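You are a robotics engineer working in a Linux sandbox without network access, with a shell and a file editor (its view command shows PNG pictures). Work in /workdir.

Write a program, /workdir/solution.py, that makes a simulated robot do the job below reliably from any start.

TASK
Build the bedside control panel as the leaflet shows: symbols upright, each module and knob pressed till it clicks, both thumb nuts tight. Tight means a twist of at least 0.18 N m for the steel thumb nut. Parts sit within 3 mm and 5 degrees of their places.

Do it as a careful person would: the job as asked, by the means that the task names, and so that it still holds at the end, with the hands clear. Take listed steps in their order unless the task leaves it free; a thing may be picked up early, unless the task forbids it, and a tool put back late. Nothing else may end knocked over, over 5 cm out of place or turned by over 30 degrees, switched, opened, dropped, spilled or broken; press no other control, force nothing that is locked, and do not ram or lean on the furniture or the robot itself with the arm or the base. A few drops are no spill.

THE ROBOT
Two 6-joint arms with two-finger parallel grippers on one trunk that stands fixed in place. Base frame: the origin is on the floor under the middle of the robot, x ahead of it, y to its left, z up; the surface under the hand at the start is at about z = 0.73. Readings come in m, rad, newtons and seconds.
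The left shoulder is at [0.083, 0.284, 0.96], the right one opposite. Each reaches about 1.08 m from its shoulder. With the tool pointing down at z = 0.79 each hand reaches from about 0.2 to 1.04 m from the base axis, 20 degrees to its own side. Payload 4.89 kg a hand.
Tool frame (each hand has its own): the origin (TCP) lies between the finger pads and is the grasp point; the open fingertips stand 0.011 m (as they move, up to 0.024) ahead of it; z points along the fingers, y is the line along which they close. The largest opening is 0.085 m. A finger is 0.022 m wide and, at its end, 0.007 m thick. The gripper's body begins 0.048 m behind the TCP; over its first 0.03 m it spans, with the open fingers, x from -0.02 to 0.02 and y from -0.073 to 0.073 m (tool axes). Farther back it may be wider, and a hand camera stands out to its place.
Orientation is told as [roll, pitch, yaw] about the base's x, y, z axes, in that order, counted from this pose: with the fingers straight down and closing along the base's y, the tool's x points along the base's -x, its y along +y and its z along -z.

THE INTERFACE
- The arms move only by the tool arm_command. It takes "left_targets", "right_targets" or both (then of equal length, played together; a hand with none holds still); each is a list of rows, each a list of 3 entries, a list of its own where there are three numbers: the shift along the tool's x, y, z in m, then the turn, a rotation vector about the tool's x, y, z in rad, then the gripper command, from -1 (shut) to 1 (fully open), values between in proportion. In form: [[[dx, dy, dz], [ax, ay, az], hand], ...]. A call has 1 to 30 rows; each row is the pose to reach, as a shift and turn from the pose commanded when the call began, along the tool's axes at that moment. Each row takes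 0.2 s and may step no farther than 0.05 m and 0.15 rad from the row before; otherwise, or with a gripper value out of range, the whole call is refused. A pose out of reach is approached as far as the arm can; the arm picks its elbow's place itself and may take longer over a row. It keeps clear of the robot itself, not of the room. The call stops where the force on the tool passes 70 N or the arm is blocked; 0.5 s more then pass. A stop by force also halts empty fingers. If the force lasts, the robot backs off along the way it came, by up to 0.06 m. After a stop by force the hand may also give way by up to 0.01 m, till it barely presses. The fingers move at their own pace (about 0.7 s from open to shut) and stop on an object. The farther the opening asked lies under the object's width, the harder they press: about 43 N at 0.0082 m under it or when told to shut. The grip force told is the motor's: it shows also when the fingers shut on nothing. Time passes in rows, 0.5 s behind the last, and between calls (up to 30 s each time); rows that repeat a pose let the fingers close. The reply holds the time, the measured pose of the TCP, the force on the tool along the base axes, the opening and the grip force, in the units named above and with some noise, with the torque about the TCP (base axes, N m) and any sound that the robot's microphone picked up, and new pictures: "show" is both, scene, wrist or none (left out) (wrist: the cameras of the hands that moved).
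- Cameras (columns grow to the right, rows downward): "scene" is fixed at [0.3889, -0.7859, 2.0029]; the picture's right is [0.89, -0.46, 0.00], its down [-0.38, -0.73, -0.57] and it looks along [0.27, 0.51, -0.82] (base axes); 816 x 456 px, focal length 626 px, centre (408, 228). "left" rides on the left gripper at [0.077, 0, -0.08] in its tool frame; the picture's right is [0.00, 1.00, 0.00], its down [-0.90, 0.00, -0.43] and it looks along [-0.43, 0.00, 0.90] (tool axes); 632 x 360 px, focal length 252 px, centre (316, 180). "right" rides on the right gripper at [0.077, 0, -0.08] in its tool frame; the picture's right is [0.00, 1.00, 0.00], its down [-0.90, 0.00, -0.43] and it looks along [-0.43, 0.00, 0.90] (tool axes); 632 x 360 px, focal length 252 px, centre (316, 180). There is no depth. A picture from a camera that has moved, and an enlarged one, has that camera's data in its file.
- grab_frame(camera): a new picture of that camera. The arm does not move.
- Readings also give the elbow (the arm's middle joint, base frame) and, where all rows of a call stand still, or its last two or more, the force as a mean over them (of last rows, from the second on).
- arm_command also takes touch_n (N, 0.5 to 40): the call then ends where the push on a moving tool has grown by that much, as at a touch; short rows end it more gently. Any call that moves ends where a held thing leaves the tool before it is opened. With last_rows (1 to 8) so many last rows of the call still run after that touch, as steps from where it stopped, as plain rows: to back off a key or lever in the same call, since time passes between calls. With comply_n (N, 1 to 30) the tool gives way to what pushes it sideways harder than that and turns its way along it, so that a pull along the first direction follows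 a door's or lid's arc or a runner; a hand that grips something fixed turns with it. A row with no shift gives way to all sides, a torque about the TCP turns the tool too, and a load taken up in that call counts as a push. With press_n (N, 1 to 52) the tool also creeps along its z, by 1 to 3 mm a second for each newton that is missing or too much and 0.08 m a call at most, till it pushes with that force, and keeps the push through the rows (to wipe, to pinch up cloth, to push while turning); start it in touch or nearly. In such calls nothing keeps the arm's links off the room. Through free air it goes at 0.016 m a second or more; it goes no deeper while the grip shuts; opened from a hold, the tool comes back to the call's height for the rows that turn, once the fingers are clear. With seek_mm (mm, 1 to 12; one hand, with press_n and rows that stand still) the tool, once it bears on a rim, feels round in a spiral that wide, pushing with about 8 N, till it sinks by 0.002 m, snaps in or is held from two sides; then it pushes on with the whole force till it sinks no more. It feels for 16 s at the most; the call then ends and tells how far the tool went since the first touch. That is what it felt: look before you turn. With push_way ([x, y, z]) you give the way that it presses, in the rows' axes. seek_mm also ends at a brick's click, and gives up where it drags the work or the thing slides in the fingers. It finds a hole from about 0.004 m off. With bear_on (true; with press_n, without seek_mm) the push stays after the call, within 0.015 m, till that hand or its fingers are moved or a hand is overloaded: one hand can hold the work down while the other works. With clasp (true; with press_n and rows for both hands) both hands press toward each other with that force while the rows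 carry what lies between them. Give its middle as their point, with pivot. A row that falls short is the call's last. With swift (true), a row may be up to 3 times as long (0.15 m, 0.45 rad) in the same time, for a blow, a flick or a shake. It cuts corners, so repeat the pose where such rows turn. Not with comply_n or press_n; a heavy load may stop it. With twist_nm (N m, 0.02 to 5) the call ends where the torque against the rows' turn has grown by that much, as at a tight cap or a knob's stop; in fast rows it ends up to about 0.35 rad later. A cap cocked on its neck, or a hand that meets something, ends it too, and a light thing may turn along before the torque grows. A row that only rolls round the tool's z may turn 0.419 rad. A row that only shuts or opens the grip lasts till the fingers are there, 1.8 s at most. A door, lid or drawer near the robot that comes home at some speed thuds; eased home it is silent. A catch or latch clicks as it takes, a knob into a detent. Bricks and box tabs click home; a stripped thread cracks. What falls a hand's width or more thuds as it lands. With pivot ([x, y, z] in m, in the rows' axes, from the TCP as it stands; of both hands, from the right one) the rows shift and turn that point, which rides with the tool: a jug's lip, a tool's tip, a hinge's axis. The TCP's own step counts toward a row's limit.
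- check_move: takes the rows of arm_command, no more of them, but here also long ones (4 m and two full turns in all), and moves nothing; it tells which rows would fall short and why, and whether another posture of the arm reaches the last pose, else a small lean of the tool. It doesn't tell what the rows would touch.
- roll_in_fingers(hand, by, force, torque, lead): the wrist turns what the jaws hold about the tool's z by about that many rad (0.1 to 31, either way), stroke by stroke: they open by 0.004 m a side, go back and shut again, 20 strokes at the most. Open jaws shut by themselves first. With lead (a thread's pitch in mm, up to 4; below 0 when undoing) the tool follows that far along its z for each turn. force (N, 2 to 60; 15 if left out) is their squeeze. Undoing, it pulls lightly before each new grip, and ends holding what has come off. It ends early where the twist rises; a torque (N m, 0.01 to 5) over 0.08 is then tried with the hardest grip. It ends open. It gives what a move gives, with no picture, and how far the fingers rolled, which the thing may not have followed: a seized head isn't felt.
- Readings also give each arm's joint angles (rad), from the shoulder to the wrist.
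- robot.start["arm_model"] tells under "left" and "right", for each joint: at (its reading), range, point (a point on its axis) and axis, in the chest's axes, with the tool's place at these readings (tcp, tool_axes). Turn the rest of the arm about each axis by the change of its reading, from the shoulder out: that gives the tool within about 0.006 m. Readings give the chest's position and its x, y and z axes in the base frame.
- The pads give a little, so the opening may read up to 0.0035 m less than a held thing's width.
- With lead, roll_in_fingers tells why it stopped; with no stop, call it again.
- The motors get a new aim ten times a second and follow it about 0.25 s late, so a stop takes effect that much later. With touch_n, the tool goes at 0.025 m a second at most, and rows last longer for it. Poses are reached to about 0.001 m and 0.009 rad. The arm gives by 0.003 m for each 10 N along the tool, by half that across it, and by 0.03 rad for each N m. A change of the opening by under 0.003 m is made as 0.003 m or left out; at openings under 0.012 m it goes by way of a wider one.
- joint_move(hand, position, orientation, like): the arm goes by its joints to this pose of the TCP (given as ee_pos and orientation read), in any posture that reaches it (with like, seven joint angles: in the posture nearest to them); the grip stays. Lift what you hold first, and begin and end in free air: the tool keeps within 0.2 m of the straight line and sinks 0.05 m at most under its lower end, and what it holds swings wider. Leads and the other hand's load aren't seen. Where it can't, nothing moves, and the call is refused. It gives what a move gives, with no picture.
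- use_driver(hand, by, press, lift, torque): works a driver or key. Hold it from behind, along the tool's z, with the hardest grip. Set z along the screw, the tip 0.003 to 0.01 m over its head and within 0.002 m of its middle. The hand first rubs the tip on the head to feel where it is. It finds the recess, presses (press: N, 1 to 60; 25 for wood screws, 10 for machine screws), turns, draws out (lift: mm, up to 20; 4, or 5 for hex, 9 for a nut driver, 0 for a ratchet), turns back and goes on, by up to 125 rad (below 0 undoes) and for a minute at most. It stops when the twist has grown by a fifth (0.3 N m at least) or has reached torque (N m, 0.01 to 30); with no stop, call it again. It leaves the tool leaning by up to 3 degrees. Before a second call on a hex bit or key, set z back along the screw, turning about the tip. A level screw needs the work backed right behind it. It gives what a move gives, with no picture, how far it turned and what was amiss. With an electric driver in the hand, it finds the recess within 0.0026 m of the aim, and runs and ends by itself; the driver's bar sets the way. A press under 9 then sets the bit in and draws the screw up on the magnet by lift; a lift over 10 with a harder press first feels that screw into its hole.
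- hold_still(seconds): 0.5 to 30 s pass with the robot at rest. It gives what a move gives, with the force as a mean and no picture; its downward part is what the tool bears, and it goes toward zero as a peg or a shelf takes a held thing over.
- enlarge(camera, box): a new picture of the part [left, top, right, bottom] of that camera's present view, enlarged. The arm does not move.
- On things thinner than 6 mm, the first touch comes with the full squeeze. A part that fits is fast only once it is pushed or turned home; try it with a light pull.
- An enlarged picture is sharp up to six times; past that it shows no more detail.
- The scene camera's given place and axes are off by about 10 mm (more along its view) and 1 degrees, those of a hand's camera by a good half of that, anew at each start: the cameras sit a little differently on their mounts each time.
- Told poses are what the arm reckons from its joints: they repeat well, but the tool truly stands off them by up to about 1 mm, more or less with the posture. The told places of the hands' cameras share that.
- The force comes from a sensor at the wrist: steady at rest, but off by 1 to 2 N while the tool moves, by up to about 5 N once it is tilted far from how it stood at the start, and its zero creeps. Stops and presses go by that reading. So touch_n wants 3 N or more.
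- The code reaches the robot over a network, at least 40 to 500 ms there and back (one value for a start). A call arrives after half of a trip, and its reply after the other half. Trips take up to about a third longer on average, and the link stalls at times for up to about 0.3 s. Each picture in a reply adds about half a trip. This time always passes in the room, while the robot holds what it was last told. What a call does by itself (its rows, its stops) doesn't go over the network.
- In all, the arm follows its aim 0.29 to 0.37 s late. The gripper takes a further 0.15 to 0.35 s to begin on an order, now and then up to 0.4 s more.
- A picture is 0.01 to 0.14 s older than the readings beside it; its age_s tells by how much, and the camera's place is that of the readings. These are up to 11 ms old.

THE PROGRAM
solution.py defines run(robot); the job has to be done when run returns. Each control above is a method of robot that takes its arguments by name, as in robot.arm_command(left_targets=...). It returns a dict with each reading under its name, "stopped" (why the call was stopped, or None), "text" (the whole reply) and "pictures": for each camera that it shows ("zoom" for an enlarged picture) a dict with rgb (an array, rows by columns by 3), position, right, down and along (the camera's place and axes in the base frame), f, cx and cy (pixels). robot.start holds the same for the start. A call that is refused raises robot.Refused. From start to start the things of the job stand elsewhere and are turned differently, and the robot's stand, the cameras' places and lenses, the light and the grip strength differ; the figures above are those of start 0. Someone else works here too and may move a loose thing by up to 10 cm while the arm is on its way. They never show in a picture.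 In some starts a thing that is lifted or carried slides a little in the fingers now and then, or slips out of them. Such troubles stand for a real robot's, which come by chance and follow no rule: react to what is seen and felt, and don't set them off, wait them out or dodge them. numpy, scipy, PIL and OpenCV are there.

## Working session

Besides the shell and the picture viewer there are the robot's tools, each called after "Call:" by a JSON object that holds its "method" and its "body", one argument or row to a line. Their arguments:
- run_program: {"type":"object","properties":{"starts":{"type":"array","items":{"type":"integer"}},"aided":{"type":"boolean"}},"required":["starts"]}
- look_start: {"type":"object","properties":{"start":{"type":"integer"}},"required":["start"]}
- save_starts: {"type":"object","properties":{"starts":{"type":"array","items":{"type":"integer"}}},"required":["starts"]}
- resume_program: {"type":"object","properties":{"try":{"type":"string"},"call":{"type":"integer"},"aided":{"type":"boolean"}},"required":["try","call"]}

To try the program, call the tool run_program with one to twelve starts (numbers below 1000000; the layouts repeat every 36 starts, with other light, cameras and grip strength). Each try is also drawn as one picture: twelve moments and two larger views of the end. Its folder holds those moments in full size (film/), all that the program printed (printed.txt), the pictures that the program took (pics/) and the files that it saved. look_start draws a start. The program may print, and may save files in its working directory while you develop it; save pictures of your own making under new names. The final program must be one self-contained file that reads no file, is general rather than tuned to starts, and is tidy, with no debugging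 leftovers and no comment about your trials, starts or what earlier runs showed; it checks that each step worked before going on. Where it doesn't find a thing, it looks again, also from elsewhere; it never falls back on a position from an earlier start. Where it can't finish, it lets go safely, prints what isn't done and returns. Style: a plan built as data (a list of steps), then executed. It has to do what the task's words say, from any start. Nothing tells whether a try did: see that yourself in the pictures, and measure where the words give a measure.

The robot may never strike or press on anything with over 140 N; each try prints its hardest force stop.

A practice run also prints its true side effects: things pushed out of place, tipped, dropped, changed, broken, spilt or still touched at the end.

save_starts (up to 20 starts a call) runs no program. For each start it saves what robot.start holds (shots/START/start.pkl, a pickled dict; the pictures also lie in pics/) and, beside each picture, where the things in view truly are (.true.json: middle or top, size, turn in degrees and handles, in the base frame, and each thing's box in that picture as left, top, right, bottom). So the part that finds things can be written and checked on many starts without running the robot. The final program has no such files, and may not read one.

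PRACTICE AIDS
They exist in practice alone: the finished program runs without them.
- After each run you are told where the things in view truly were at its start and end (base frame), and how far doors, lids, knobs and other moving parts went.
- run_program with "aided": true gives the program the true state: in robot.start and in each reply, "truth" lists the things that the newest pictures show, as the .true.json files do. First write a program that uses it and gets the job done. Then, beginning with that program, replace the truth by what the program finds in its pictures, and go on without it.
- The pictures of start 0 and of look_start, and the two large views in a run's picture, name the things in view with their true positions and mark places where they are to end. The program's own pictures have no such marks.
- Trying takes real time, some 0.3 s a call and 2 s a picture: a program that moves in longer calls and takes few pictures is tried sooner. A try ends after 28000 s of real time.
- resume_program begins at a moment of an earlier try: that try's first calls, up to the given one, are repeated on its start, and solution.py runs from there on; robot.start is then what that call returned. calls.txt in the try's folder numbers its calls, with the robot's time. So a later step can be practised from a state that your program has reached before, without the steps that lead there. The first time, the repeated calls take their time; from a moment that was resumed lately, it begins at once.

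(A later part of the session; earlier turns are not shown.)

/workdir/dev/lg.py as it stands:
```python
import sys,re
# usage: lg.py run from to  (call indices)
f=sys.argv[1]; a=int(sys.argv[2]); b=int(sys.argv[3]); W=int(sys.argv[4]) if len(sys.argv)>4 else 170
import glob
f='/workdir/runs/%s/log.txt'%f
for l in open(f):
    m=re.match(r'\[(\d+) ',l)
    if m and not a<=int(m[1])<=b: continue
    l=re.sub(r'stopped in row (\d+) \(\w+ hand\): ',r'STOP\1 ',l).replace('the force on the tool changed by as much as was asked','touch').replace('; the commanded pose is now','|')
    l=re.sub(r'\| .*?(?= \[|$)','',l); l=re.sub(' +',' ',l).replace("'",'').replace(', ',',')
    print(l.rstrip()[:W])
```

```bash
cd /workdir; f(){ python dev/lg.py $1 $2 $3 150 | sed 's/F \[[^]]*\] //' | grep -v -E "^\[[0-9 ]*\] [a-z ]* \(0\.[0-9]* " | uniq ; echo; }; f 023_start119 168 175; f 023_start121 158 165; f 023_start122 238 244; grep -h -B6 "refused" runs/023_start122/log.txt | cut -c1-150 | tail -4
```

```text
[168 343] l {} [0.7448,0.0714,0.7799] Tz 0.01 w 0.0524
[170 344] sits SWITCH sup 0.83 d [-2.6 -0.1 -4.4] w [0.1 0. 0.2] (0.7441 0.0697 0.7555)
[170 344] STEP snap_in ceiling light switch cpu 29 mem 223
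[172 346] inspect SWITCH sup 0.88 d [ 0.2 -1.1 0.5] w [ 0. 0. -1.3] (0.5672 0.1160 0.7403)
[172 346] read True ceiling light switch (0.5672 0.1162 0.7404) up[1 0 0] sup 0.85 [0.0,8.0]
[173 352] l {touch_n: 6} [0.5698,0.1317,0.7553] Tz 0.2 w 0.0524
[173 352] lower from [ 0. -0.3 -66.4] short -0.5 off [0.2 0.3] 0.4 deg
[174 354] l {} [0.5698,0.1317,0.7554] Tz 0.19 w 0.0445
[175 355] picked ceiling light switch left cost 0.9 hold z [-0.71 0. -0.71] y [0. 1. 0.] up [0. 0. 1.]
[175 355] TROUBLE no clear way for the left arm None
[175 355] TROUBLE the work ends None
[175 355] TROUBLE no clear way for the left arm None
[175 355] TROUBLE the work ends None
[175 355] TROUBLE no clear way for the left arm None
[175 355] TROUBLE the work ends None
[175 355] TROUBLE no clear way for the left arm None
[175 355] END cpu 36

[160 344] on_rim KNOB sup 0.30 d [ 0.5 -8.6 0. ] w [-0. 0. -0.8] (0.9918 0.1525 0.7417)
[160 344] on_rim KNOB sup 0.21 d [0.6 0.6 0. ] w [-0. 0. 4.8] (0.9919 0.1617 0.7417)
[160 344] on_rim KNOB sup 0.17 d [ 0. -3. 0.] w [ 0. -0. 6.3] (0.9913 0.1581 0.7417)
[160 344] on_rim KNOB sup 0.19 d [-0.5 -0.3 0. ] w [-0. -0. 2.4] (0.9908 0.1608 0.7417)
[160 344] on_rim KNOB sup 0.18 d [-0.1 0.4 0. ] w [0. 0. 4.7] (0.9912 0.1615 0.7417)
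[160 344] on_rim KNOB sup 0.18 d [1.1 2.2 0. ] w [ 0. 0. -0.1] (0.9924 0.1633 0.7417)
[160 344] on_rim NUT sup 0.34 d [ 4.3 -8.6 0. ] w [0. 0. 1.4] (0.9956 0.1525 0.7417)
[160 344] on_rim NUT sup 0.29 d [ 5.4 -8.2 0. ] w [ -0. 0. -10.6] (0.9967 0.1529 0.7417)
[160 344] on_rim NUT sup 0.19 d [1.2 1.7 0. ] w [ 0. 0. 11.3] (0.9925 0.1628 0.7417)
[160 344] on_rim NUT sup 0.17 d [-0.6 -2.3 0. ] w [-0. -0. 5.8] (0.9907 0.1588 0.7417)
[160 344] on_rim NUT sup 0.18 d [ 0.8 -0.3 0. ] w [-0. 0. 0.1] (0.9921 0.1608 0.7417)
[160 344] on_rim NUT sup 0.22 d [ 2.2 -7. 0. ] w [-0. -0. 9.4] (0.9935 0.1541 0.7417)
[160 344] on_rim NUT sup 0.27 d [ 1.5 -8.7 0. ] w [0. 0. 3.2] (0.9928 0.1524 0.7417)
[160 344] on_rim NUT sup 0.18 d [-0.3 -0.3 0. ] w [ 0. 0. -3.5] (0.9910 0.1608 0.7417)
[160 344] on_rim NUT sup 0.18 d [-1.7 -1.2 0. ] w [-0. -0. 7.] (0.9896 0.1599 0.7417)
[160 344] on_rim NUT sup 0.19 d [-0.4 1.3 0. ] w [-0. -0. 3.7] (0.9909 0.1624 0.7417)
[160 344] on_rim NUT sup 0.14 d [ 2.4 -0.2 0. ] w [0. 0. 0.5] (0.9937 0.1609 0.7417)
[160 344] on_rim NUT sup 0.30 d [ 5.2 -9.2 0. ] w [-0. 0. 6.5] (0.9965 0.1519 0.7417)
[160 344] on_rim KNOB sup 0.22 d [ 2.5 -10.4 0. ] w [-0. 0. 2.4] (0.9776 0.1525 0.7417)
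[160 344] on_rim KNOB sup 0.20 d [ 4.8 -9.3 0. ] w [-0. -0. 1.2] (0.9799 0.1536 0.7417)
[160 344] on_rim KNOB sup 0.17 d [ 0.8 -9.4 0. ] w [ -0. 0. -10.2] (0.9759 0.1535 0.7417)
[160 344] on_rim KNOB sup 0.11 d [ 2.9 -0. 0. ] w [-0. 0. 1.5] (0.9780 0.1629 0.7417)
[160 344] on_rim KNOB sup 0.18 d [ 4.8 -9.9 0. ] w [-0. 0. 5.9] (0.9799 0.1530 0.7417)
[160 344] on_rim KNOB sup 0.18 d [ 1.3 -9.3 0. ] w [-0. 0. 3.2] (0.9764 0.1536 0.7417)
[160 344] on_rim NUT sup 0.21 d [ 5.4 -10.3 0. ] w [-0. 0. 1.2] (0.9805 0.1526 0.7417)
[160 344] on_rim NUT sup 0.18 d [ 3.5 -9.4 0. ] w [ 0. -0. 4.7] (0.9786 0.1535 0.7417)
[160 344] on_rim NUT sup 0.12 d [ 4.1 -1.9 0. ] w [0. 0. 0.7] (0.9792 0.1610 0.7417)
[160 344] on_rim NUT sup 0.13 d [2.5 3.7 0. ] w [-0. -0. 4.5] (0.9776 0.1666 0.7417)
[160 344] on_rim NUT sup 0.11 d [1.4 0.2 0. ] w [-0. -0. 2.4] (0.9765 0.1631 0.7417)
[160 344] on_rim NUT sup 0.11 d [ 1.2 -2.5 0. ] w [-0. -0. 3.3] (0.9763 0.1604 0.7417)
[160 344] on_rim NUT sup 0.17 d [ 0.8 -10.3 0. ] w [-0. -0. 0.2] (0.9759 0.1526 0.7417)
[160 344] on_rim NUT sup 0.11 d [1.4 0.2 0. ] w [-0. 0. -5.2] (0.9765 0.1631 0.7417)
[160 344] on_rim NUT sup 0.11 d [-2.1 1.9 0. ] w [-0. -0. 0.3] (0.9730 0.1648 0.7417)
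[160 344] on_rim NUT sup 0.11 d [ 3.2 -0.4 0. ] w [-0. -0. 1.7] (0.9783 0.1625 0.7417)
[160 344] on_rim NUT sup 0.10 d [ 3.4 -0.2 0. ] w [-0. 0. -2.8] (0.9785 0.1627 0.7417)
[160 344] on_rim NUT sup 0.11 d [ 4.2 -4.2 0. ] w [-0. 0. 3.7] (0.9793 0.1587 0.7417)
[160 344] on_rim KNOB sup 0.30 d [2.5 2.2 0. ] w [0. 0. 0.3] (0.9920 0.1525 0.7417)
[160 344] on_rim KNOB sup 0.24 d [1.4 3.5 0. ] w [ 0. -0. -3.3] (0.9909 0.1538 0.7417)
[160 344] on_rim KNOB sup 0.27 d [ 0.2 -7.2 0. ] w [0. 0. 9.3] (0.9897 0.1431 0.7417)
[160 344] on_rim KNOB sup 0.39 d [ 1.3 -2.3 0. ] w [ 0. -0. 1.5] (0.9908 0.1480 0.7417)
[160 344] on_rim KNOB sup 0.18 d [3.7 0.9 0. ] w [-0. 0. -7.1] (0.9932 0.1512 0.7417)
[160 344] on_rim KNOB sup 0.27 d [ 0.5 -3.3 0. ] w [-0. 0. 1.8] (0.9900 0.1470 0.7417)
[160 344] on_rim NUT sup 0.35 d [6.3 2.3 0. ] w [0. 0. 3.4] (0.9958 0.1526 0.7417)
[160 344] on_rim NUT sup 0.34 d [5.9 2.5 0. ] w [ 0. 0. -20.] (0.9954 0.1528 0.7417)
[160 344] on_rim NUT sup 0.22 d [1.9 0.1 0. ] w [-0. 0. 6.6] (0.9914 0.1504 0.7417)
[160 344] on_rim NUT sup 0.35 d [ 1.3 -3.3 0. ] w [-0. 0. 1.1] (0.9908 0.1470 0.7417)
[160 344] on_rim NUT sup 0.22 d [ 2. -0.4 0. ] w [-0. -0. -9.6] (0.9915 0.1499 0.7417)
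[160 344] on_rim NUT sup 0.19 d [ 3.6 -0.2 0. ] w [-0. -0. 5.7] (0.9931 0.1501 0.7417)
[160 344] on_rim NUT sup 0.26 d [3.3 2.1 0. ] w [-0. -0. 3.] (0.9928 0.1524 0.7417)
[160 344] on_rim NUT sup 0.20 d [ 1.2 -1.1 0. ] w [-0. 0. 1.] (0.9907 0.1492 0.7417)
[160 344] on_rim NUT sup 0.22 d [ 0.2 -2.3 0. ] w [-0. -0. 7.8] (0.9897 0.1480 0.7417)
[160 344] on_rim NUT sup 0.35 d [ 1.3 -6.8 0. ] w [-0. 0. 0.5] (0.9908 0.1435 0.7417)
[160 344] on_rim NUT sup 0.22 d [ 4.9 -1.2 0. ] w [-0. 0. 1.2] (0.9944 0.1491 0.7417)
[160 344] on_rim NUT sup 0.28 d [ 4.1 -5.3 0. ] w [-0. -0. -0.2] (0.9936 0.1450 0.7417)
[160 344] on_rim KNOB sup 0.39 d [-10.4 -8.6 0. ] w [ 0. 0. 11.4] (0.8909 0.1525 0.7417)
[160 344] on_rim KNOB sup 0.42 d [-9.5 -8.6 0. ] w [ 0. 0. -14.7] (0.8918 0.1525 0.7417)
[160 344] on_rim KNOB sup 0.27 d [-9.8 1.8 0. ] w [ 0. -0. 1.5] (0.8915 0.1629 0.7417)
[160 344] on_rim KNOB sup 0.31 d [-6.8 -0.9 0. ] w [0. 0. 6.1] (0.8945 0.1602 0.7417)
[160 344] on_rim KNOB sup 0.30 d [-4.6 -9.6 0. ] w [ 0. -0. -9.8] (0.8967 0.1515 0.7417)
[160 344] on_rim KNOB sup 0.26 d [-6.3 1.6 0. ] w [ 0. 0. -7.] (0.8950 0.1627 0.7417)
[160 344] on_rim NUT sup 0.40 d [-11.3 -8.6 0. ] w [ 0. -0. 11.5] (0.8900 0.1525 0.7417)
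[160 344] on_rim NUT sup 0.33 d [-9.4 -9.2 0. ] w [-0. 0. -9.2] (0.8919 0.1519 0.7417)
[160 344] on_rim NUT sup 0.25 d [-8.4 4.6 0. ] w [-0. -0. 3.4] (0.8929 0.1657 0.7417)
[160 344] on_rim NUT sup 0.25 d [-6.1 -2.2 0. ] w [0. 0. 4.6] (0.8952 0.1589 0.7417)
[160 344] on_rim NUT sup 0.28 d [-6.3 -8.2 0. ] w [-0. 0. 5.4] (0.8950 0.1529 0.7417)
[160 344] on_rim NUT sup 0.26 d [-9.3 2.2 0. ] w [ 0. 0. -4.9] (0.8920 0.1633 0.7417)
[160 344] on_rim NUT sup 0.42 d [-11.7 -8.9 0. ] w [-0. 0. 3.4] (0.8896 0.1522 0.7417)
[160 344] on_rim NUT sup 0.35 d [-11.1 -10. 0. ] w [-0. 0. -1.2] (0.8902 0.1511 0.7417)
[160 344] on_rim NUT sup 0.26 d [ -8.4 -11.2 0. ] w [-0. 0. -6.7] (0.8929 0.1499 0.7417)
[160 344] on_rim NUT sup 0.29 d [-7. 0.5 0. ] w [ 0. -0. 6.1] (0.8943 0.1616 0.7417)
[160 344] on_rim NUT sup 0.29 d [-5.7 0.5 0. ] w [ 0. -0. 2.7] (0.8956 0.1616 0.7417)
[160 344] on_rim NUT sup 0.24 d [-8.1 7.7 0. ] w [-0. 0. -1.7] (0.8932 0.1688 0.7417)
[160 344] on_rim KNOB sup 0.31 d [ 0.6 -9.5 0. ] w [-0. -0. 0.6] (0.9145 0.1516 0.7417)
[160 344] on_rim KNOB sup 0.23 d [ 3.3 -9.3 0. ] w [0. 0. 3.9] (0.9172 0.1518 0.7417)
[160 344] on_rim KNOB sup 0.19 d [-3.2 -2.3 0. ] w [ 0. -0. 2.6] (0.9107 0.1588 0.7417)
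[160 344] on_rim KNOB sup 0.23 d [ 0.2 -11. 0. ] w [ 0. -0. 9.3] (0.9141 0.1501 0.7417)
[160 344] on_rim KNOB sup 0.23 d [ 1.6 -9.1 0. ] w [ 0. -0. 2.] (0.9155 0.1520 0.7417)
[160 344] on_rim KNOB sup 0.23 d [-3.2 -7.4 0. ] w [-0. -0. -3.9] (0.9107 0.1537 0.7417)
[160 344] on_rim NUT sup 0.29 d [ 3.5 -9.6 0. ] w [-0. -0. -3.9] (0.9174 0.1515 0.7417)
[160 344] on_rim NUT sup 0.17 d [ 2.5 -0.4 0. ] w [ 0. -0. 0.7] (0.9164 0.1607 0.7417)
[160 344] on_rim NUT sup 0.19 d [-6.2 -9.2 0. ] w [-0. -0. -5.5] (0.9077 0.1519 0.7417)
[160 344] on_rim NUT sup 0.14 d [-3.1 -6.3 0. ] w [0. 0. 0.7] (0.9108 0.1548 0.7417)
[160 344] on_rim NUT sup 0.14 d [ 1. -0.6 0. ] w [-0. 0. -3.] (0.9149 0.1605 0.7417)
[160 344] on_rim NUT sup 0.25 d [-0.6 -8.8 0. ] w [0. 0. 6.6] (0.9133 0.1523 0.7417)
[160 344] on_rim NUT sup 0.26 d [ 1.3 -9.6 0. ] w [-0. -0. 0.7] (0.9152 0.1515 0.7417)
[160 344] on_rim NUT sup 0.14 d [-1.6 4.2 0. ] w [ 0. 0. -1.1] (0.9123 0.1653 0.7417)
[160 344] on_rim NUT sup 0.16 d [-3.4 -2.3 0. ] w [0. 0. 3.5] (0.9105 0.1588 0.7417)
[160 344] on_rim NUT sup 0.16 d [ 0.7 -2.3 0. ] w [0. 0. 6.9] (0.9146 0.1588 0.7417)
[160 344] on_rim NUT sup 0.16 d [ 2.2 -3.7 0. ] w [ 0. 0. -3.] (0.9161 0.1574 0.7417)
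[160 344] on_rim NUT sup 0.18 d [-0.1 0.7 0. ] w [-0. 0. -3.5] (0.9138 0.1618 0.7417)
[160 344] on_rim KNOB sup 0.23 d [0.4 2.3 0. ] w [-0. -0. 1.3] (0.9809 0.1526 0.7417)
[160 344] on_rim KNOB sup 0.20 d [-0.7 3.1 0. ] w [-0. 0. 1.] (0.9798 0.1534 0.7417)
[160 344] on_rim KNOB sup 0.27 d [ 3.1 -6.4 0. ] w [-0. 0. 8.7] (0.9836 0.1439 0.7417)
[160 344] on_rim KNOB sup 0.39 d [10.3 -2.3 0. ] w [0. 0. 1.5] (0.9908 0.1480 0.7417)
[160 344] on_rim KNOB sup 0.19 d [3.2 1. 0. ] w [ 0. 0. -6.9] (0.9837 0.1513 0.7417)
[160 344] on_rim KNOB sup 0.28 d [ 9.4 -3.4 0. ] w [ 0. -0. 1.1] (0.9899 0.1469 0.7417)
[160 344] on_rim NUT sup 0.21 d [0.2 2.3 0. ] w [0. 0. 0.4] (0.9807 0.1526 0.7417)
[160 344] on_rim NUT sup 0.18 d [-0.3 3.3 0. ] w [-0. 0. -2.5] (0.9802 0.1536 0.7417)
[160 344] on_rim NUT sup 0.19 d [0.1 0.9 0. ] w [ 0. -0. 3.7] (0.9806 0.1512 0.7417)
[160 344] on_rim NUT sup 0.28 d [ 0.2 -3.4 0. ] w [0. 0. 0.5] (0.9807 0.1469 0.7417)
[160 344] on_rim NUT sup 0.23 d [ 3.2 -10.9 0. ] w [-0. 0. 13.5] (0.9837 0.1394 0.7417)
[160 344] on_rim NUT sup 0.22 d [10.3 -4.8 0. ] w [ 0. -0. 4.4] (0.9908 0.1455 0.7417)
[160 344] on_rim NUT sup 0.24 d [ 0.9 -4.9 0. ] w [-0. 0. -5.] (0.9814 0.1454 0.7417)
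[160 344] on_rim NUT sup 0.18 d [ 0.9 -1.7 0. ] w [ 0. -0. 2.] (0.9814 0.1486 0.7417)
[160 344] on_rim NUT sup 0.28 d [ 0.6 -9.6 0. ] w [-0. 0. 7.] (0.9811 0.1407 0.7417)
[160 344] on_rim NUT sup 0.33 d [-2.9 -7. 0. ] w [-0. 0. -0.2] (0.9776 0.1433 0.7417)
[160 344] on_rim NUT sup 0.24 d [ 0.8 -1.3 0. ] w [0. 0. 1.8] (0.9813 0.1490 0.7417)
[160 344] on_rim NUT sup 0.20 d [ 4.8 -3. 0. ] w [ 0. -0. 0.1] (0.9853 0.1473 0.7417)
[160 344] on_rim KNOB sup 0.47 d [6.1 7.2 0. ] w [ 0. -0. 4.6] (0.8048 0.2637 0.7417)
[160 344] on_rim KNOB sup 0.41 d [3.3 1.6 0. ] w [-0. 0. 2.9] (0.8020 0.2581 0.7417)
[160 344] on_rim KNOB sup 0.55 d [9.5 3.4 0. ] w [ 0. -0. -3.9] (0.8082 0.2599 0.7417)
[160 344] on_rim KNOB sup 0.43 d [1.6 4.1 0. ] w [ 0. 0. -4.3] (0.8003 0.2606 0.7417)
[160 344] on_rim KNOB sup 0.42 d [4.5 6.3 0. ] w [-0. 0. 0.7] (0.8032 0.2628 0.7417)
[160 344] on_rim KNOB sup 0.41 d [-8.6 8. 0. ] w [-0. -0. 5.7] (0.7901 0.2645 0.7417)
[160 344] on_rim NUT sup 0.39 d [2.4 5. 0. ] w [ 0. -0. -8.7] (0.8011 0.2615 0.7417)
[160 344] on_rim NUT sup 0.52 d [-0.1 7.2 0. ] w [-0. 0. 5.9] (0.7986 0.2637 0.7417)
[160 344] on_rim NUT sup 0.59 d [8. 1. 0.] w [ 0. -0. 4.6] (0.8067 0.2575 0.7417)
[160 344] on_rim NUT sup 0.45 d [-6.9 9.7 0. ] w [-0. 0. 6.1] (0.7918 0.2662 0.7417)
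[160 344] on_rim NUT sup 0.42 d [9.3 0.1 0. ] w [ 0. -0. -4.8] (0.8080 0.2566 0.7417)
[160 344] on_rim NUT sup 0.39 d [7.2 0.5 0. ] w [ 0. -0. -3.4] (0.8059 0.2570 0.7417)
[160 344] on_rim NUT sup 0.45 d [4.1 3.5 0. ] w [-0. -0. 0.6] (0.8028 0.2600 0.7417)
[160 344] on_rim NUT sup 0.41 d [ 8.3 -0.1 0. ] w [-0. 0. 0.9] (0.8070 0.2564 0.7417)
[160 344] on_rim NUT sup 0.57 d [ 6.6 -2.2 0. ] w [-0. -0. 4.8] (0.8053 0.2543 0.7417)
[160 344] on_rim NUT sup 0.48 d [-2.1 8. 0. ] w [-0. 0. -1.] (0.7966 0.2645 0.7417)
[160 344] on_rim NUT sup 0.44 d [3.7 4.3 0. ] w [-0. 0. -1.9] (0.8024 0.2608 0.7417)
[160 344] on_rim NUT sup 0.38 d [0.6 3.7 0. ] w [ 0. -0. 1.6] (0.7993 0.2602 0.7417)
[160 344] on_rim KNOB sup 0.33 d [-4.8 3.6 0. ] w [-0. 0. -3.8] (0.6697 0.2151 0.7417)
[160 344] on_rim KNOB sup 0.29 d [-2.9 0.7 0. ] w [-0. -0. -4.8] (0.6716 0.2122 0.7417)
[160 344] on_rim KNOB sup 0.31 d [-5.6 7. 0. ] w [-0. -0. 3.2] (0.6689 0.2185 0.7417)
[160 344] on_rim KNOB sup 0.30 d [-8.2 0.3 0. ] w [0. 0. 3.] (0.6663 0.2118 0.7417)
[160 344] on_rim KNOB sup 0.27 d [ 4.4 -6.6 0. ] w [ 0. -0. -2.4] (0.6789 0.2049 0.7417)
[160 344] on_rim KNOB sup 0.33 d [-5.6 -1.9 0. ] w [-0. 0. 2.3] (0.6689 0.2096 0.7417)
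[160 344] on_rim NUT sup 0.26 d [-2.4 3.7 0. ] w [-0. -0. 5.3] (0.6721 0.2152 0.7417)
[160 344] on_rim NUT sup 0.28 d [-4.2 3.2 0. ] w [-0. 0. -7.] (0.6703 0.2147 0.7417)
[160 344] on_rim NUT sup 0.33 d [-6.7 1.5 0. ] w [-0. 0. -0.3] (0.6678 0.2130 0.7417)
[160 344] on_rim NUT sup 0.27 d [-8.1 3.1 0. ] w [-0. -0. 2.1] (0.6664 0.2146 0.7417)
[160 344] on_rim NUT sup 0.29 d [-6.9 3.4 0. ] w [ 0. -0. -2.1] (0.6676 0.2149 0.7417)
[160 344] on_rim NUT sup 0.39 d [ 9.5 -10.5 0. ] w [ 0. -0. 0.5] (0.6840 0.2010 0.7417)
[160 344] on_rim NUT sup 0.30 d [-7.8 3.3 0. ] w [ 0. 0. -2.7] (0.6667 0.2148 0.7417)
[160 344] on_rim NUT sup 0.29 d [-9.5 2.5 0. ] w [ 0. 0. -3.3] (0.6650 0.2140 0.7417)
[160 344] on_rim NUT sup 0.33 d [-3.5 7.4 0. ] w [ 0. -0. 4.7] (0.6710 0.2189 0.7417)
[160 344] on_rim NUT sup 0.29 d [-6.2 3.8 0. ] w [-0. 0. 3.1] (0.6683 0.2153 0.7417)
[160 344] on_rim NUT sup 0.33 d [-4.6 -0.9 0. ] w [-0. -0. 1.2] (0.6699 0.2106 0.7417)
[160 344] on_rim NUT sup 0.33 d [1. 0.2 0. ] w [ 0. -0. 1.2] (0.6755 0.2117 0.7417)
[160 344] on_rim KNOB sup 0.26 d [-1. -7.4 0. ] w [ 0. 0. -0.] (0.9345 0.1519 0.7417)
[160 344] on_rim KNOB sup 0.20 d [ 3.4 -10.8 0. ] w [-0. 0. -0.5] (0.9389 0.1485 0.7417)
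[160 344] on_rim KNOB sup 0.18 d [-2.6 -6.9 0. ] w [ 0. -0. -6.7] (0.9329 0.1524 0.7417)
[160 344] on_rim KNOB sup 0.32 d [ -0.7 -12. 0. ] w [-0. -0. -0.1] (0.9348 0.1473 0.7417)
[160 344] on_rim KNOB sup 0.22 d [-1.8 -7.5 0. ] w [0. 0. 2.1] (0.9337 0.1518 0.7417)
[160 344] on_rim KNOB sup 0.20 d [ 1.1 -10.7 0. ] w [-0. 0. -2.1] (0.9366 0.1486 0.7417)
[160 344] on_rim NUT sup 0.25 d [-2.1 -7.6 0. ] w [-0. -0. -1.7] (0.9334 0.1517 0.7417)
[160 344] on_rim NUT sup 0.22 d [ -0.9 -10.8 0. ] w [ 0. -0. -0.2] (0.9346 0.1485 0.7417)
[160 344] on_rim NUT sup 0.18 d [-5.6 -8.5 0. ] w [-0. 0. 2.6] (0.9299 0.1508 0.7417)
[160 344] on_rim NUT sup 0.10 d [ 3. -2.6 0. ] w [-0. -0. 0.] (0.9385 0.1567 0.7417)
[160 344] on_rim NUT sup 0.14 d [-3.2 -4.2 0. ] w [ 0. -0. -4.7] (0.9323 0.1551 0.7417)
[160 344] on_rim NUT sup 0.19 d [-4.5 -6.5 0. ] w [0. 0. 9.] (0.9310 0.1528 0.7417)
[160 344] on_rim NUT sup 0.23 d [-4.4 -7.5 0. ] w [-0. 0. 1.1] (0.9311 0.1518 0.7417)
[160 344] on_rim NUT sup 0.18 d [-3.7 -8.9 0. ] w [-0. 0. 0.5] (0.9318 0.1504 0.7417)
[160 344] on_rim NUT sup 0.11 d [-2.4 1. 0. ] w [ 0. -0. 3.9] (0.9331 0.1603 0.7417)
[160 344] on_rim NUT sup 0.11 d [-0.5 -0.8 0. ] w [ 0. -0. -2.2] (0.9350 0.1585 0.7417)
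[160 344] on_rim NUT sup 0.18 d [ 4.6 -12. 0. ] w [ 0. 0. -3.1] (0.9401 0.1473 0.7417)
[160 344] on_rim NUT sup 0.19 d [-1.5 -8.3 0. ] w [ 0. -0. 0.3] (0.9340 0.1510 0.7417)
< truncated lines 182-269 >
...160 344] on_rim NUT sup 0.19 d [ 6.8 -0.3 0. ] w [-0. -0. 4.1] (0.9909 0.1626 0.7417)
[160 344] on_rim NUT sup 0.12 d [ 3.3 -1.7 0. ] w [ 0. -0. 2.5] (0.9874 0.1612 0.7417)
[160 344] on_rim NUT sup 0.27 d [ 10.4 -11. 0. ] w [ 0. -0. 9.2] (0.9945 0.1519 0.7417)
[160 344] on_rim KNOB sup 0.20 d [3.7 0.5 0. ] w [0. 0. 1.4] (0.9770 0.1526 0.7417)
[160 344] on_rim KNOB sup 0.15 d [3.6 1. 0. ] w [-0. 0. 4.7] (0.9769 0.1531 0.7417)
[160 344] on_rim KNOB sup 0.24 d [ 2.9 -8. 0. ] w [ 0. -0. 7.3] (0.9762 0.1441 0.7417)
[160 344] on_rim KNOB sup 0.36 d [ 5. -4.3 0. ] w [ 0. -0. 0.4] (0.9783 0.1478 0.7417)
[160 344] on_rim KNOB sup 0.21 d [ 0.6 -7.6 0. ] w [ 0. 0. -7.9] (0.9739 0.1445 0.7417)
[160 344] on_rim KNOB sup 0.19 d [ 2.6 -5.5 0. ] w [0. 0. 2.5] (0.9759 0.1466 0.7417)
[160 344] on_rim NUT sup 0.18 d [-2.3 0.4 0. ] w [0. 0. 1.1] (0.9710 0.1525 0.7417)
[160 344] on_rim NUT sup 0.15 d [ 1.4 -1.6 0. ] w [ 0. -0. -2.5] (0.9747 0.1505 0.7417)
[160 344] on_rim NUT sup 0.21 d [-1.1 -9. 0. ] w [0. 0. 8.9] (0.9722 0.1431 0.7417)
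[160 344] on_rim NUT sup 0.31 d [ 5. -5.2 0. ] w [0. 0. 0.1] (0.9783 0.1469 0.7417)
[160 344] on_rim NUT sup 0.18 d [ 0.9 -7.2 0. ] w [-0. 0. 7.6] (0.9742 0.1449 0.7417)
[160 344] on_rim NUT sup 0.16 d [ 3.1 -5.8 0. ] w [-0. 0. 1.5] (0.9764 0.1463 0.7417)
[160 344] on_rim NUT sup 0.17 d [3.6 0.4 0. ] w [ 0. -0. 2.] (0.9769 0.1525 0.7417)
[160 344] on_rim NUT sup 0.16 d [ 2.6 -3.5 0. ] w [ 0. -0. 1.1] (0.9759 0.1486 0.7417)
[160 344] on_rim NUT sup 0.22 d [ -3.3 -10.3 0. ] w [-0. 0. 0.8] (0.9700 0.1418 0.7417)
[160 344] on_rim NUT sup 0.32 d [ 5.1 -8.8 0. ] w [-0. 0. -0.1] (0.9784 0.1433 0.7417)
[160 344] on_rim NUT sup 0.23 d [ 7.7 -4. 0. ] w [ 0. 0. -4.7] (0.9810 0.1481 0.7417)
[160 344] on_rim NUT sup 0.18 d [ 4.5 -7.4 0. ] w [-0. 0. -1.3] (0.9778 0.1447 0.7417)
[160 344] on_rim KNOB sup 0.38 d [ 0.6 -2. 0. ] w [-0. 0. 3.1] (0.7201 0.1969 0.7417)
[160 344] on_rim KNOB sup 0.33 d [ 1.9 -3.4 0. ] w [ 0. -0. -4.2] (0.7214 0.1955 0.7417)
[160 344] on_rim KNOB sup 0.36 d [ 1.2 -2.1 0. ] w [-0. -0. 4.] (0.7207 0.1968 0.7417)
[160 344] on_rim KNOB sup 0.30 d [ 2. -2.9 0. ] w [ 0. -0. -6.8] (0.7215 0.1960 0.7417)
[160 344] on_rim KNOB sup 0.26 d [3.1 0.1 0. ] w [-0. -0. 0.6] (0.7226 0.1990 0.7417)
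[160 344] on_rim KNOB sup 0.33 d [0.2 3.3 0. ] w [-0. -0. 7.2] (0.7197 0.2022 0.7417)
[160 344] on_rim NUT sup 0.33 d [-0.2 -1.8 0. ] w [-0. 0. 1.] (0.7193 0.1971 0.7417)
[160 344] on_rim NUT sup 0.31 d [ 1.3 -3.5 0. ] w [ 0. 0. -3.7] (0.7208 0.1954 0.7417)
[160 344] on_rim NUT sup 0.33 d [ 0.5 -2.7 0. ] w [-0. 0. 4.1] (0.7200 0.1962 0.7417)
[160 344] on_rim NUT sup 0.29 d [-0.2 -0.2 0. ] w [ 0. 0. -4.5] (0.7193 0.1987 0.7417)
[160 344] on_rim NUT sup 0.38 d [0.7 5.6 0. ] w [-0. 0. 6.6] (0.7202 0.2045 0.7417)
[160 344] on_rim NUT sup 0.40 d [-0.4 6.9 0. ] w [ 0. -0. -11.5] (0.7191 0.2058 0.7417)
[160 344] on_rim NUT sup 0.41 d [-3.8 -1.7 0. ] w [ 0. 0. -0.8] (0.7157 0.1972 0.7417)
[160 344] on_rim NUT sup 0.35 d [-3. -2.1 0. ] w [ 0. -0. -11.5] (0.7165 0.1968 0.7417)
[160 344] on_rim NUT sup 0.31 d [ 1.1 -1.7 0. ] w [-0. -0. 0.6] (0.7206 0.1972 0.7417)
[160 344] on_rim NUT sup 0.26 d [ 1.9 -0.2 0. ] w [ 0. -0. 1.5] (0.7214 0.1987 0.7417)
[160 344] on_rim NUT sup 0.32 d [-2.1 2.9 0. ] w [ 0. -0. 2.] (0.7174 0.2018 0.7417)
[160 344] on_rim NUT sup 0.34 d [-1.7 1.6 0. ] w [-0. 0. 8.8] (0.7178 0.2005 0.7417)
[160 344] on_rim KNOB sup 0.19 d [ 2. -1.5 0. ] w [ 0. -0. 1.7] (0.9681 0.1524 0.7417)
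[160 344] on_rim KNOB sup 0.19 d [ 1.9 -7.6 0. ] w [0. 0. 7.9] (0.9680 0.1463 0.7417)
[160 344] on_rim KNOB sup 0.23 d [-1.6 -9.4 0. ] w [-0. -0. 5.8] (0.9645 0.1445 0.7417)
[160 344] on_rim KNOB sup 0.31 d [-1.2 -6.3 0. ] w [ 0. -0. 0.8] (0.9649 0.1476 0.7417)
[160 344] on_rim KNOB sup 0.15 d [ 3.4 -1.4 0. ] w [0. 0. 2.9] (0.9695 0.1525 0.7417)
[160 344] on_rim KNOB sup 0.19 d [ 1.1 -6.9 0. ] w [ 0. 0. -0.3] (0.9672 0.1470 0.7417)
[160 344] on_rim NUT sup 0.19 d [ 2.8 -1.5 0. ] w [0. 0. 3.] (0.9689 0.1524 0.7417)
[160 344] on_rim NUT sup 0.14 d [-0.4 -0.9 0. ] w [-0. 0. -1.] (0.9657 0.1530 0.7417)
[160 344] on_rim NUT sup 0.15 d [-3.5 -2.8 0. ] w [0. 0. 4.3] (0.9626 0.1511 0.7417)
[160 344] on_rim NUT sup 0.27 d [-1. -7.3 0. ] w [ 0. -0. 0.9] (0.9651 0.1466 0.7417)
[160 344] on_rim NUT sup 0.12 d [ 4.5 -2.5 0. ] w [-0. -0. -0.4] (0.9706 0.1514 0.7417)
[160 344] on_rim NUT sup 0.12 d [ 3.3 -4.7 0. ] w [ 0. 0. -1.7] (0.9694 0.1492 0.7417)
[160 344] on_rim NUT sup 0.16 d [ 2. -1.6 0. ] w [-0. -0. 1.7] (0.9681 0.1523 0.7417)
[160 344] on_rim NUT sup 0.15 d [ 2.6 -6.2 0. ] w [-0. 0. 1.] (0.9687 0.1477 0.7417)
[160 344] on_rim NUT sup 0.18 d [-0.8 -5.9 0. ] w [0. 0. 6.] (0.9653 0.1480 0.7417)
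[160 344] on_rim NUT sup 0.30 d [ 1.9 -10.7 0. ] w [-0. 0. 0.2] (0.9680 0.1432 0.7417)
[160 344] on_rim NUT sup 0.15 d [ 5.7 -5. 0. ] w [-0. 0. 1.2] (0.9718 0.1489 0.7417)
[160 344] on_rim NUT sup 0.17 d [ 3.6 -8.6 0. ] w [-0. 0. -2.9] (0.9697 0.1453 0.7417)
[160 344] on_rim KNOB sup 0.25 d [ 7.1 -0.7 0. ] w [-0. -0. -0.4] (0.8112 0.1622 0.7417)
[160 344] on_rim KNOB sup 0.29 d [4.6 0.4 0. ] w [-0. 0. -4.6] (0.8087 0.1633 0.7417)
[160 344] on_rim KNOB sup 0.20 d [ 2. -0.7 0. ] w [-0. 0. -4.9] (0.8061 0.1622 0.7417)
[160 344] on_rim KNOB sup 0.22 d [-3.8 -1.9 0. ] w [-0. 0. -2.5] (0.8003 0.1610 0.7417)
[160 344] on_rim KNOB sup 0.21 d [ 0.5 -0.8 0. ] w [ 0. 0. -1.4] (0.8046 0.1621 0.7417)
[160 344] on_rim KNOB sup 0.33 d [11.6 -6.3 0. ] w [ 0. -0. -3.9] (0.8157 0.1566 0.7417)
[160 344] on_rim NUT sup 0.25 d [ 9.9 -4.9 0. ] w [-0. 0. 7.7] (0.8140 0.1580 0.7417)
[160 344] on_rim NUT sup 0.31 d [9.3 2.6 0. ] w [-0. 0. -1.1] (0.8134 0.1655 0.7417)
[160 344] on_rim NUT sup 0.23 d [2.6 0.8 0. ] w [-0. 0. 4.8] (0.8067 0.1637 0.7417)
[160 344] on_rim NUT sup 0.20 d [ 2.2 -1.6 0. ] w [-0. 0. -1.] (0.8063 0.1613 0.7417)
[160 344] on_rim NUT sup 0.18 d [-3.7 2.2 0. ] w [-0. -0. 2.2] (0.8004 0.1651 0.7417)
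[160 344] on_rim NUT sup 0.35 d [ 10. -11. 0.] w [-0. -0. 7.2] (0.8141 0.1519 0.7417)
[160 344] on_rim NUT sup 0.34 d [10.7 -1.5 0. ] w [-0. 0. 6.3] (0.8148 0.1614 0.7417)
[160 344] on_rim NUT sup 0.27 d [6.1 0.8 0. ] w [ 0. -0. -0.] (0.8102 0.1637 0.7417)
[160 344] on_rim NUT sup 0.17 d [ 1.9 -2.3 0. ] w [-0. -0. 4.] (0.8060 0.1606 0.7417)
[160 344] on_rim NUT sup 0.20 d [ 2.5 -5.2 0. ] w [ 0. -0. 0.1] (0.8066 0.1577 0.7417)
[160 344] on_rim NUT sup 0.20 d [-0.4 -0.2 0. ] w [ 0. -0. 2.7] (0.8037 0.1627 0.7417)
[160 344] on_rim NUT sup 0.25 d [ 6.6 -2.2 0. ] w [-0. 0. -0.] (0.8107 0.1607 0.7417)
[160 344] on_rim KNOB sup 0.22 d [-4.7 1.6 0. ] w [-0. -0. -0.1] (0.9938 0.1645 0.7417)
[160 344] on_rim KNOB sup 0.22 d [-6.5 -0.8 0. ] w [-0. -0. 5.1] (0.9920 0.1621 0.7417)
[160 344] on_rim KNOB sup 0.18 d [-6.9 1.2 0. ] w [0. 0. 7.4] (0.9916 0.1641 0.7417)
[160 344] on_rim KNOB sup 0.20 d [-7.6 2.2 0. ] w [0. 0. 0.3] (0.9909 0.1651 0.7417)
[160 344] on_rim KNOB sup 0.18 d [-7. -0.8 0. ] w [-0. 0. 6.4] (0.9915 0.1621 0.7417)
[160 344] on_rim KNOB sup 0.21 d [-8.3 -8.8 0. ] w [0. 0. 4.3] (0.9902 0.1541 0.7417)
[160 344] on_rim NUT sup 0.21 d [-2.8 1.2 0. ] w [ 0. 0. -0.8] (0.9957 0.1641 0.7417)
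[160 344] on_rim NUT sup 0.19 d [-2.4 2.2 0. ] w [-0. 0. -2.9] (0.9961 0.1651 0.7417)
[160 344] on_rim NUT sup 0.17 d [-5. 2.1 0. ] w [-0. -0. -5.7] (0.9935 0.1650 0.7417)
[160 344] on_rim NUT sup 0.19 d [-5.3 2.3 0. ] w [-0. 0. 0.7] (0.9932 0.1652 0.7417)
[160 344] on_rim NUT sup 0.18 d [-4.9 -5.4 0. ] w [ -0. -0. -10.] (0.9936 0.1575 0.7417)
[160 344] on_rim NUT sup 0.25 d [ 9.9 -7.6 0. ] w [ 0. -0. 3.8] (1.0084 0.1553 0.7417)
[160 344] on_rim NUT sup 0.19 d [-4.3 2.2 0. ] w [ 0. -0. -1.7] (0.9942 0.1651 0.7417)
[160 344] on_rim NUT sup 0.22 d [8.4 6.3 0. ] w [-0. -0. -6.3] (1.0069 0.1692 0.7417)
[160 344] on_rim NUT sup 0.20 d [-3.5 4.9 0. ] w [ 0. -0. -2.3] (0.9950 0.1678 0.7417)
[160 344] on_rim NUT sup 0.18 d [-5.3 -0.8 0. ] w [ 0. 0. -0.3] (0.9932 0.1621 0.7417)
[160 344] on_rim NUT sup 0.17 d [-6.9 0.2 0. ] w [-0. 0. 3.8] (0.9916 0.1631 0.7417)
[160 344] on_rim NUT sup 0.21 d [-1.9 -1.7 0. ] w [ 0. -0. 8.6] (0.9966 0.1612 0.7417)
[160 344] on_rim KNOB sup 0.22 d [ -3. -10.8 0. ] w [-0. 0. 2.1] (0.9433 0.1521 0.7417)
[160 344] on_rim KNOB sup 0.13 d [-4.5 -9.1 0. ] w [-0. 0. -3.8] (0.9418 0.1538 0.7417)
[160 344] on_rim KNOB sup 0.18 d [ -4.2 -10.6 0. ] w [-0. 0. -9.5] (0.9421 0.1523 0.7417)
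[160 344] on_rim KNOB sup 0.10 d [ 0.4 -2.4 0. ] w [ 0. 0. -3.7] (0.9467 0.1605 0.7417)
[160 344] on_rim KNOB sup 0.11 d [-3.3 -8.2 0. ] w [-0. 0. 5.8] (0.9430 0.1547 0.7417)
[160 344] on_rim KNOB sup 0.09 d [0.2 0.6 0. ] w [-0. 0. -1.8] (0.9465 0.1635 0.7417)
[160 344] on_rim NUT sup 0.18 d [ 1.3 -10.8 0. ] w [-0. -0. 0.9] (0.9476 0.1521 0.7417)
[160 344] on_rim NUT sup 0.08 d [0.9 0.8 0. ] w [-0. 0. 3.2] (0.9472 0.1637 0.7417)
[160 344] on_rim NUT sup 0.10 d [-5.3 2.9 0. ] w [-0. -0. 2.3] (0.9410 0.1658 0.7417)
[160 344] on_rim NUT sup 0.09 d [ 0.4 -1.5 0. ] w [-0. 0. 1.1] (0.9467 0.1614 0.7417)
[160 344] on_rim NUT sup 0.08 d [0.9 1.9 0. ] w [-0. -0. 0.2] (0.9472 0.1648 0.7417)
[160 344] on_rim NUT sup 0.09 d [0.5 0.3 0. ] w [-0. -0. 0.5] (0.9468 0.1632 0.7417)
[160 344] on_rim NUT sup 0.08 d [-0.2 0.9 0. ] w [ 0. -0. -1.9] (0.9461 0.1638 0.7417)
[160 344] on_rim NUT sup 0.08 d [ 2.5 -0.2 0. ] w [0. 0. 1.6] (0.9488 0.1627 0.7417)
[160 344] on_rim NUT sup 0.10 d [0.2 0.1 0. ] w [ 0. 0. -0.2] (0.9465 0.1630 0.7417)
[160 344] on_rim NUT sup 0.09 d [ 0.7 -5.2 0. ] w [0. 0. 0.1] (0.9470 0.1577 0.7417)
[160 344] on_rim NUT sup 0.09 d [ 3.3 -0.8 0. ] w [ 0. -0. 3.3] (0.9496 0.1621 0.7417)
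[160 344] on_rim NUT sup 0.09 d [-0.2 1.3 0. ] w [-0. 0. -0.3] (0.9461 0.1642 0.7417)
[160 344] on_rim KNOB sup 0.31 d [-8.4 -9.6 0. ] w [ 0. -0. 0.7] (0.9145 0.1515 0.7417)
[160 344] on_rim KNOB sup 0.24 d [ 2.4 -8.9 0. ] w [-0. -0. -4.] (0.9253 0.1522 0.7417)
[160 344] on_rim KNOB sup 0.25 d [-4.4 -9.4 0. ] w [-0. 0. 0.9] (0.9185 0.1517 0.7417)
[160 344] on_rim KNOB sup 0.25 d [ -8.9 -11.1 0. ] w [-0. -0. 9.] (0.9140 0.1500 0.7417)
[160 344] on_rim KNOB sup 0.19 d [ -3.1 -10.1 0. ] w [ 0. -0. 1.5] (0.9198 0.1510 0.7417)
[160 344] on_rim KNOB sup 0.23 d [ 1. -8.3 0. ] w [ 0. -0. -2.6] (0.9239 0.1528 0.7417)
[160 344] on_rim NUT sup 0.27 d [-0.5 -9.7 0. ] w [0. 0. 0.1] (0.9224 0.1514 0.7417)
[160 344] on_rim NUT sup 0.21 d [-0.8 -8.7 0. ] w [ 0. -0. 0.5] (0.9221 0.1524 0.7417)
[160 344] on_rim NUT sup 0.22 d [ -4.7 -10.6 0. ] w [ 0. -0. 4.4] (0.9182 0.1505 0.7417)
[160 344] on_rim NUT sup 0.12 d [-1.3 -0.6 0. ] w [-0. 0. 9.] (0.9216 0.1605 0.7417)
[160 344] on_rim NUT sup 0.11 d [2.3 2.3 0. ] w [-0. -0. 4.] (0.9252 0.1634 0.7417)
[160 344] on_rim NUT sup 0.24 d [ 2.2 -8.4 0. ] w [ 0. 0. -1.4] (0.9251 0.1527 0.7417)
[160 344] on_rim NUT sup 0.28 d [ 2.5 -9.9 0. ] w [0. 0. 1.7] (0.9254 0.1512 0.7417)
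[160 344] on_rim NUT sup 0.15 d [ 5. -2.6 0. ] w [ 0. -0. -2.9] (0.9279 0.1585 0.7417)
[160 344] on_rim NUT sup 0.10 d [-2.3 3.5 0. ] w [0. 0. 3.] (0.9206 0.1646 0.7417)
[160 344] on_rim NUT sup 0.09 d [-0.5 -2.1 0. ] w [ 0. -0. 1.6] (0.9224 0.1590 0.7417)
[160 344] on_rim NUT sup 0.16 d [-5.5 -4.8 0. ] w [-0. -0. -7.8] (0.9174 0.1563 0.7417)
[160 344] on_rim NUT sup 0.26 d [ -6.2 -10.1 0. ] w [-0. -0. 6.8] (0.9167 0.1510 0.7417)
[160 344] on_rim KNOB sup 0.16 d [-0.6 -0.9 0. ] w [-0. 0. -5.4] (0.6811 0.1620 0.7417)
[160 344] on_rim KNOB sup 0.16 d [-1.7 -2.5 0. ] w [ 0. 0. -3.6] (0.6800 0.1604 0.7417)
[160 344] on_rim KNOB sup 0.24 d [7.7 9.8 0. ] w [ 0. -0. -7.6] (0.6894 0.1727 0.7417)
[160 344] on_rim KNOB sup 0.21 d [0.6 2.9 0. ] w [0. 0. 6.3] (0.6823 0.1658 0.7417)
[160 344] on_rim KNOB sup 0.21 d [-9.7 9.3 0. ] w [-0. -0. 1.7] (0.6720 0.1722 0.7417)
[160 344] on_rim KNOB sup 0.18 d [-0.7 -2.5 0. ] w [-0. 0. 1.] (0.6810 0.1604 0.7417)
[160 344] on_rim NUT sup 0.18 d [ 2.7 -3.1 0. ] w [ 0. -0. 0.6] (0.6844 0.1598 0.7417)
[160 344] on_rim NUT sup 0.19 d [2.5 0. 0. ] w [ 0. -0. -0.7] (0.6842 0.1629 0.7417)
[160 344] on_rim NUT sup 0.19 d [1.3 8.1 0. ] w [ 0. -0. 0.4] (0.6830 0.1710 0.7417)
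[160 344] on_rim NUT sup 0.16 d [3.3 7.3 0. ] w [-0. -0. 0.3] (0.6850 0.1702 0.7417)
[160 344] on_rim NUT sup 0.15 d [1.7 5.5 0. ] w [-0. -0. 0.1] (0.6834 0.1684 0.7417)
[160 344] on_rim NUT sup 0.17 d [ 0.7 -3.3 0. ] w [-0. -0. -1.8] (0.6824 0.1596 0.7417)
[160 344] on_rim NUT sup 0.19 d [-3.2 -0.6 0. ] w [ 0. 0. -0.3] (0.6785 0.1623 0.7417)
[160 344] on_rim NUT sup 0.18 d [-0.7 -2. 0. ] w [-0. -0. -1.7] (0.6810 0.1609 0.7417)
[160 344] on_rim NUT sup 0.29 d [ 8.3 11. 0. ] w [ 0. 0. -7.5] (0.6900 0.1739 0.7417)
[160 344] on_rim NUT sup 0.20 d [0.3 7.6 0. ] w [-0. -0. -6.] (0.6820 0.1705 0.7417)
[160 344] on_rim NUT sup 0.18 d [-7.2 8.7 0. ] w [ 0. -0. 3.4] (0.6745 0.1716 0.7417)
[160 344] on_rim NUT sup 0.19 d [-2.9 -1.2 0. ] w [0. 0. 4.9] (0.6788 0.1617 0.7417)
[160 344] stock 17 cpu 61
[162 356] inspect WIDE sup 0.77 d [-0.1 0.5 -0. ] w [-0. 0. -0.4] (0.8557 0.1653 0.7434)
[162 356] read True socket module (0.8558 0.1654 0.7432) up[0 0 1] sup 0.75 [1.2,7.6]
[163 361] l {touch_n: 6} [0.8545,0.1763,0.755] Tz -0.11 w 0.0581
[163 361] lower from [ -0.1 0.2 -66.4] short -0.1 off [ 0.2 -0.9] 0.2 deg
[164 363] l {} [0.8546,0.1764,0.7551] Tz -0.09 w 0.0475
[165 364] picked socket module left cost 2.8 hold z [ 0. -0.71 -0.71] y [-1. -0. -0.] up [ 0. -0. 1.]
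[165 364] TROUBLE no clear way for the left arm None
[165 364] TROUBLE the work ends None
[165 364] TROUBLE no clear way for the left arm None
[165 364] TROUBLE the work ends None
[165 364] TROUBLE no clear way for the left arm None
[165 364] TROUBLE the work ends None
[165 364] TROUBLE no clear way for the left arm None
[165 364] END cpu 62

[238 550] inspect SWITCH sup 0.57 d [-0.9 0.1 0.3] w [-0. -0. 0.5] (0.4833 0.1086 0.7396)
[238 550] read True ceiling light switch (0.4833 0.1086 0.7396) up[1 0 0] sup 0.58 [4.1,14.3]
[240 552] inspect SWITCH sup 0.64 d [0.2 0. 0.3] w [-0. -0. -0.6] (0.4835 0.1086 0.7396)
[240 552] read True ceiling light switch (0.4835 0.1086 0.7396) up[1 0 0] sup 0.64 [3.2,13.5]
[241 557] r {touch_n: 6} [0.4954,0.1058,0.7549] Tz 0.01 w 0.0552
[241 557] lower from [ 0.5 0.4 -65.4] short -0.9 off [-0. 0.6] 0.4 deg
[242 560] r {} [0.4954,0.1058,0.755] Tz -0.01 w 0.0444
[243 561] picked ceiling light switch right cost 2.3 hold z [-0.79 0. -0.61] y [0. 1. 0.] up [0. 0. 1.]
[243 561] TROUBLE no clear way for the right arm None
[243 561] TROUBLE the work ends None
[243 561] TROUBLE no clear way for the right arm None
[243 561] TROUBLE the work ends None
[243 561] TROUBLE no clear way for the right arm None
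[243 561] TROUBLE the work ends None
[243 561] TROUBLE no clear way for the right arm None
[243 561] END cpu 52

[177 402]    measure_load SWITCH sup 0.97 d [-0.  -0.6  0.2] w [-0.2 10.3 -0.5] (0.3009 0.0744 0.8132)
[177 402]    measure_load SWITCH sup 0.94 d [-0.1 -0.6  0.1] w [-0.2 10.2 -0.6] (0.3009 0.0745 0.8134)
[177 402]    measure_load SWITCH sup 0.94 d [-0.1 -0.6  0.1] w [-0.1 10.2 -0.6] (0.3009 0.0745 0.8133)
[177 402] TROUBLE a move was refused (row 1 steps farther than a row can; nothing moved) None
```

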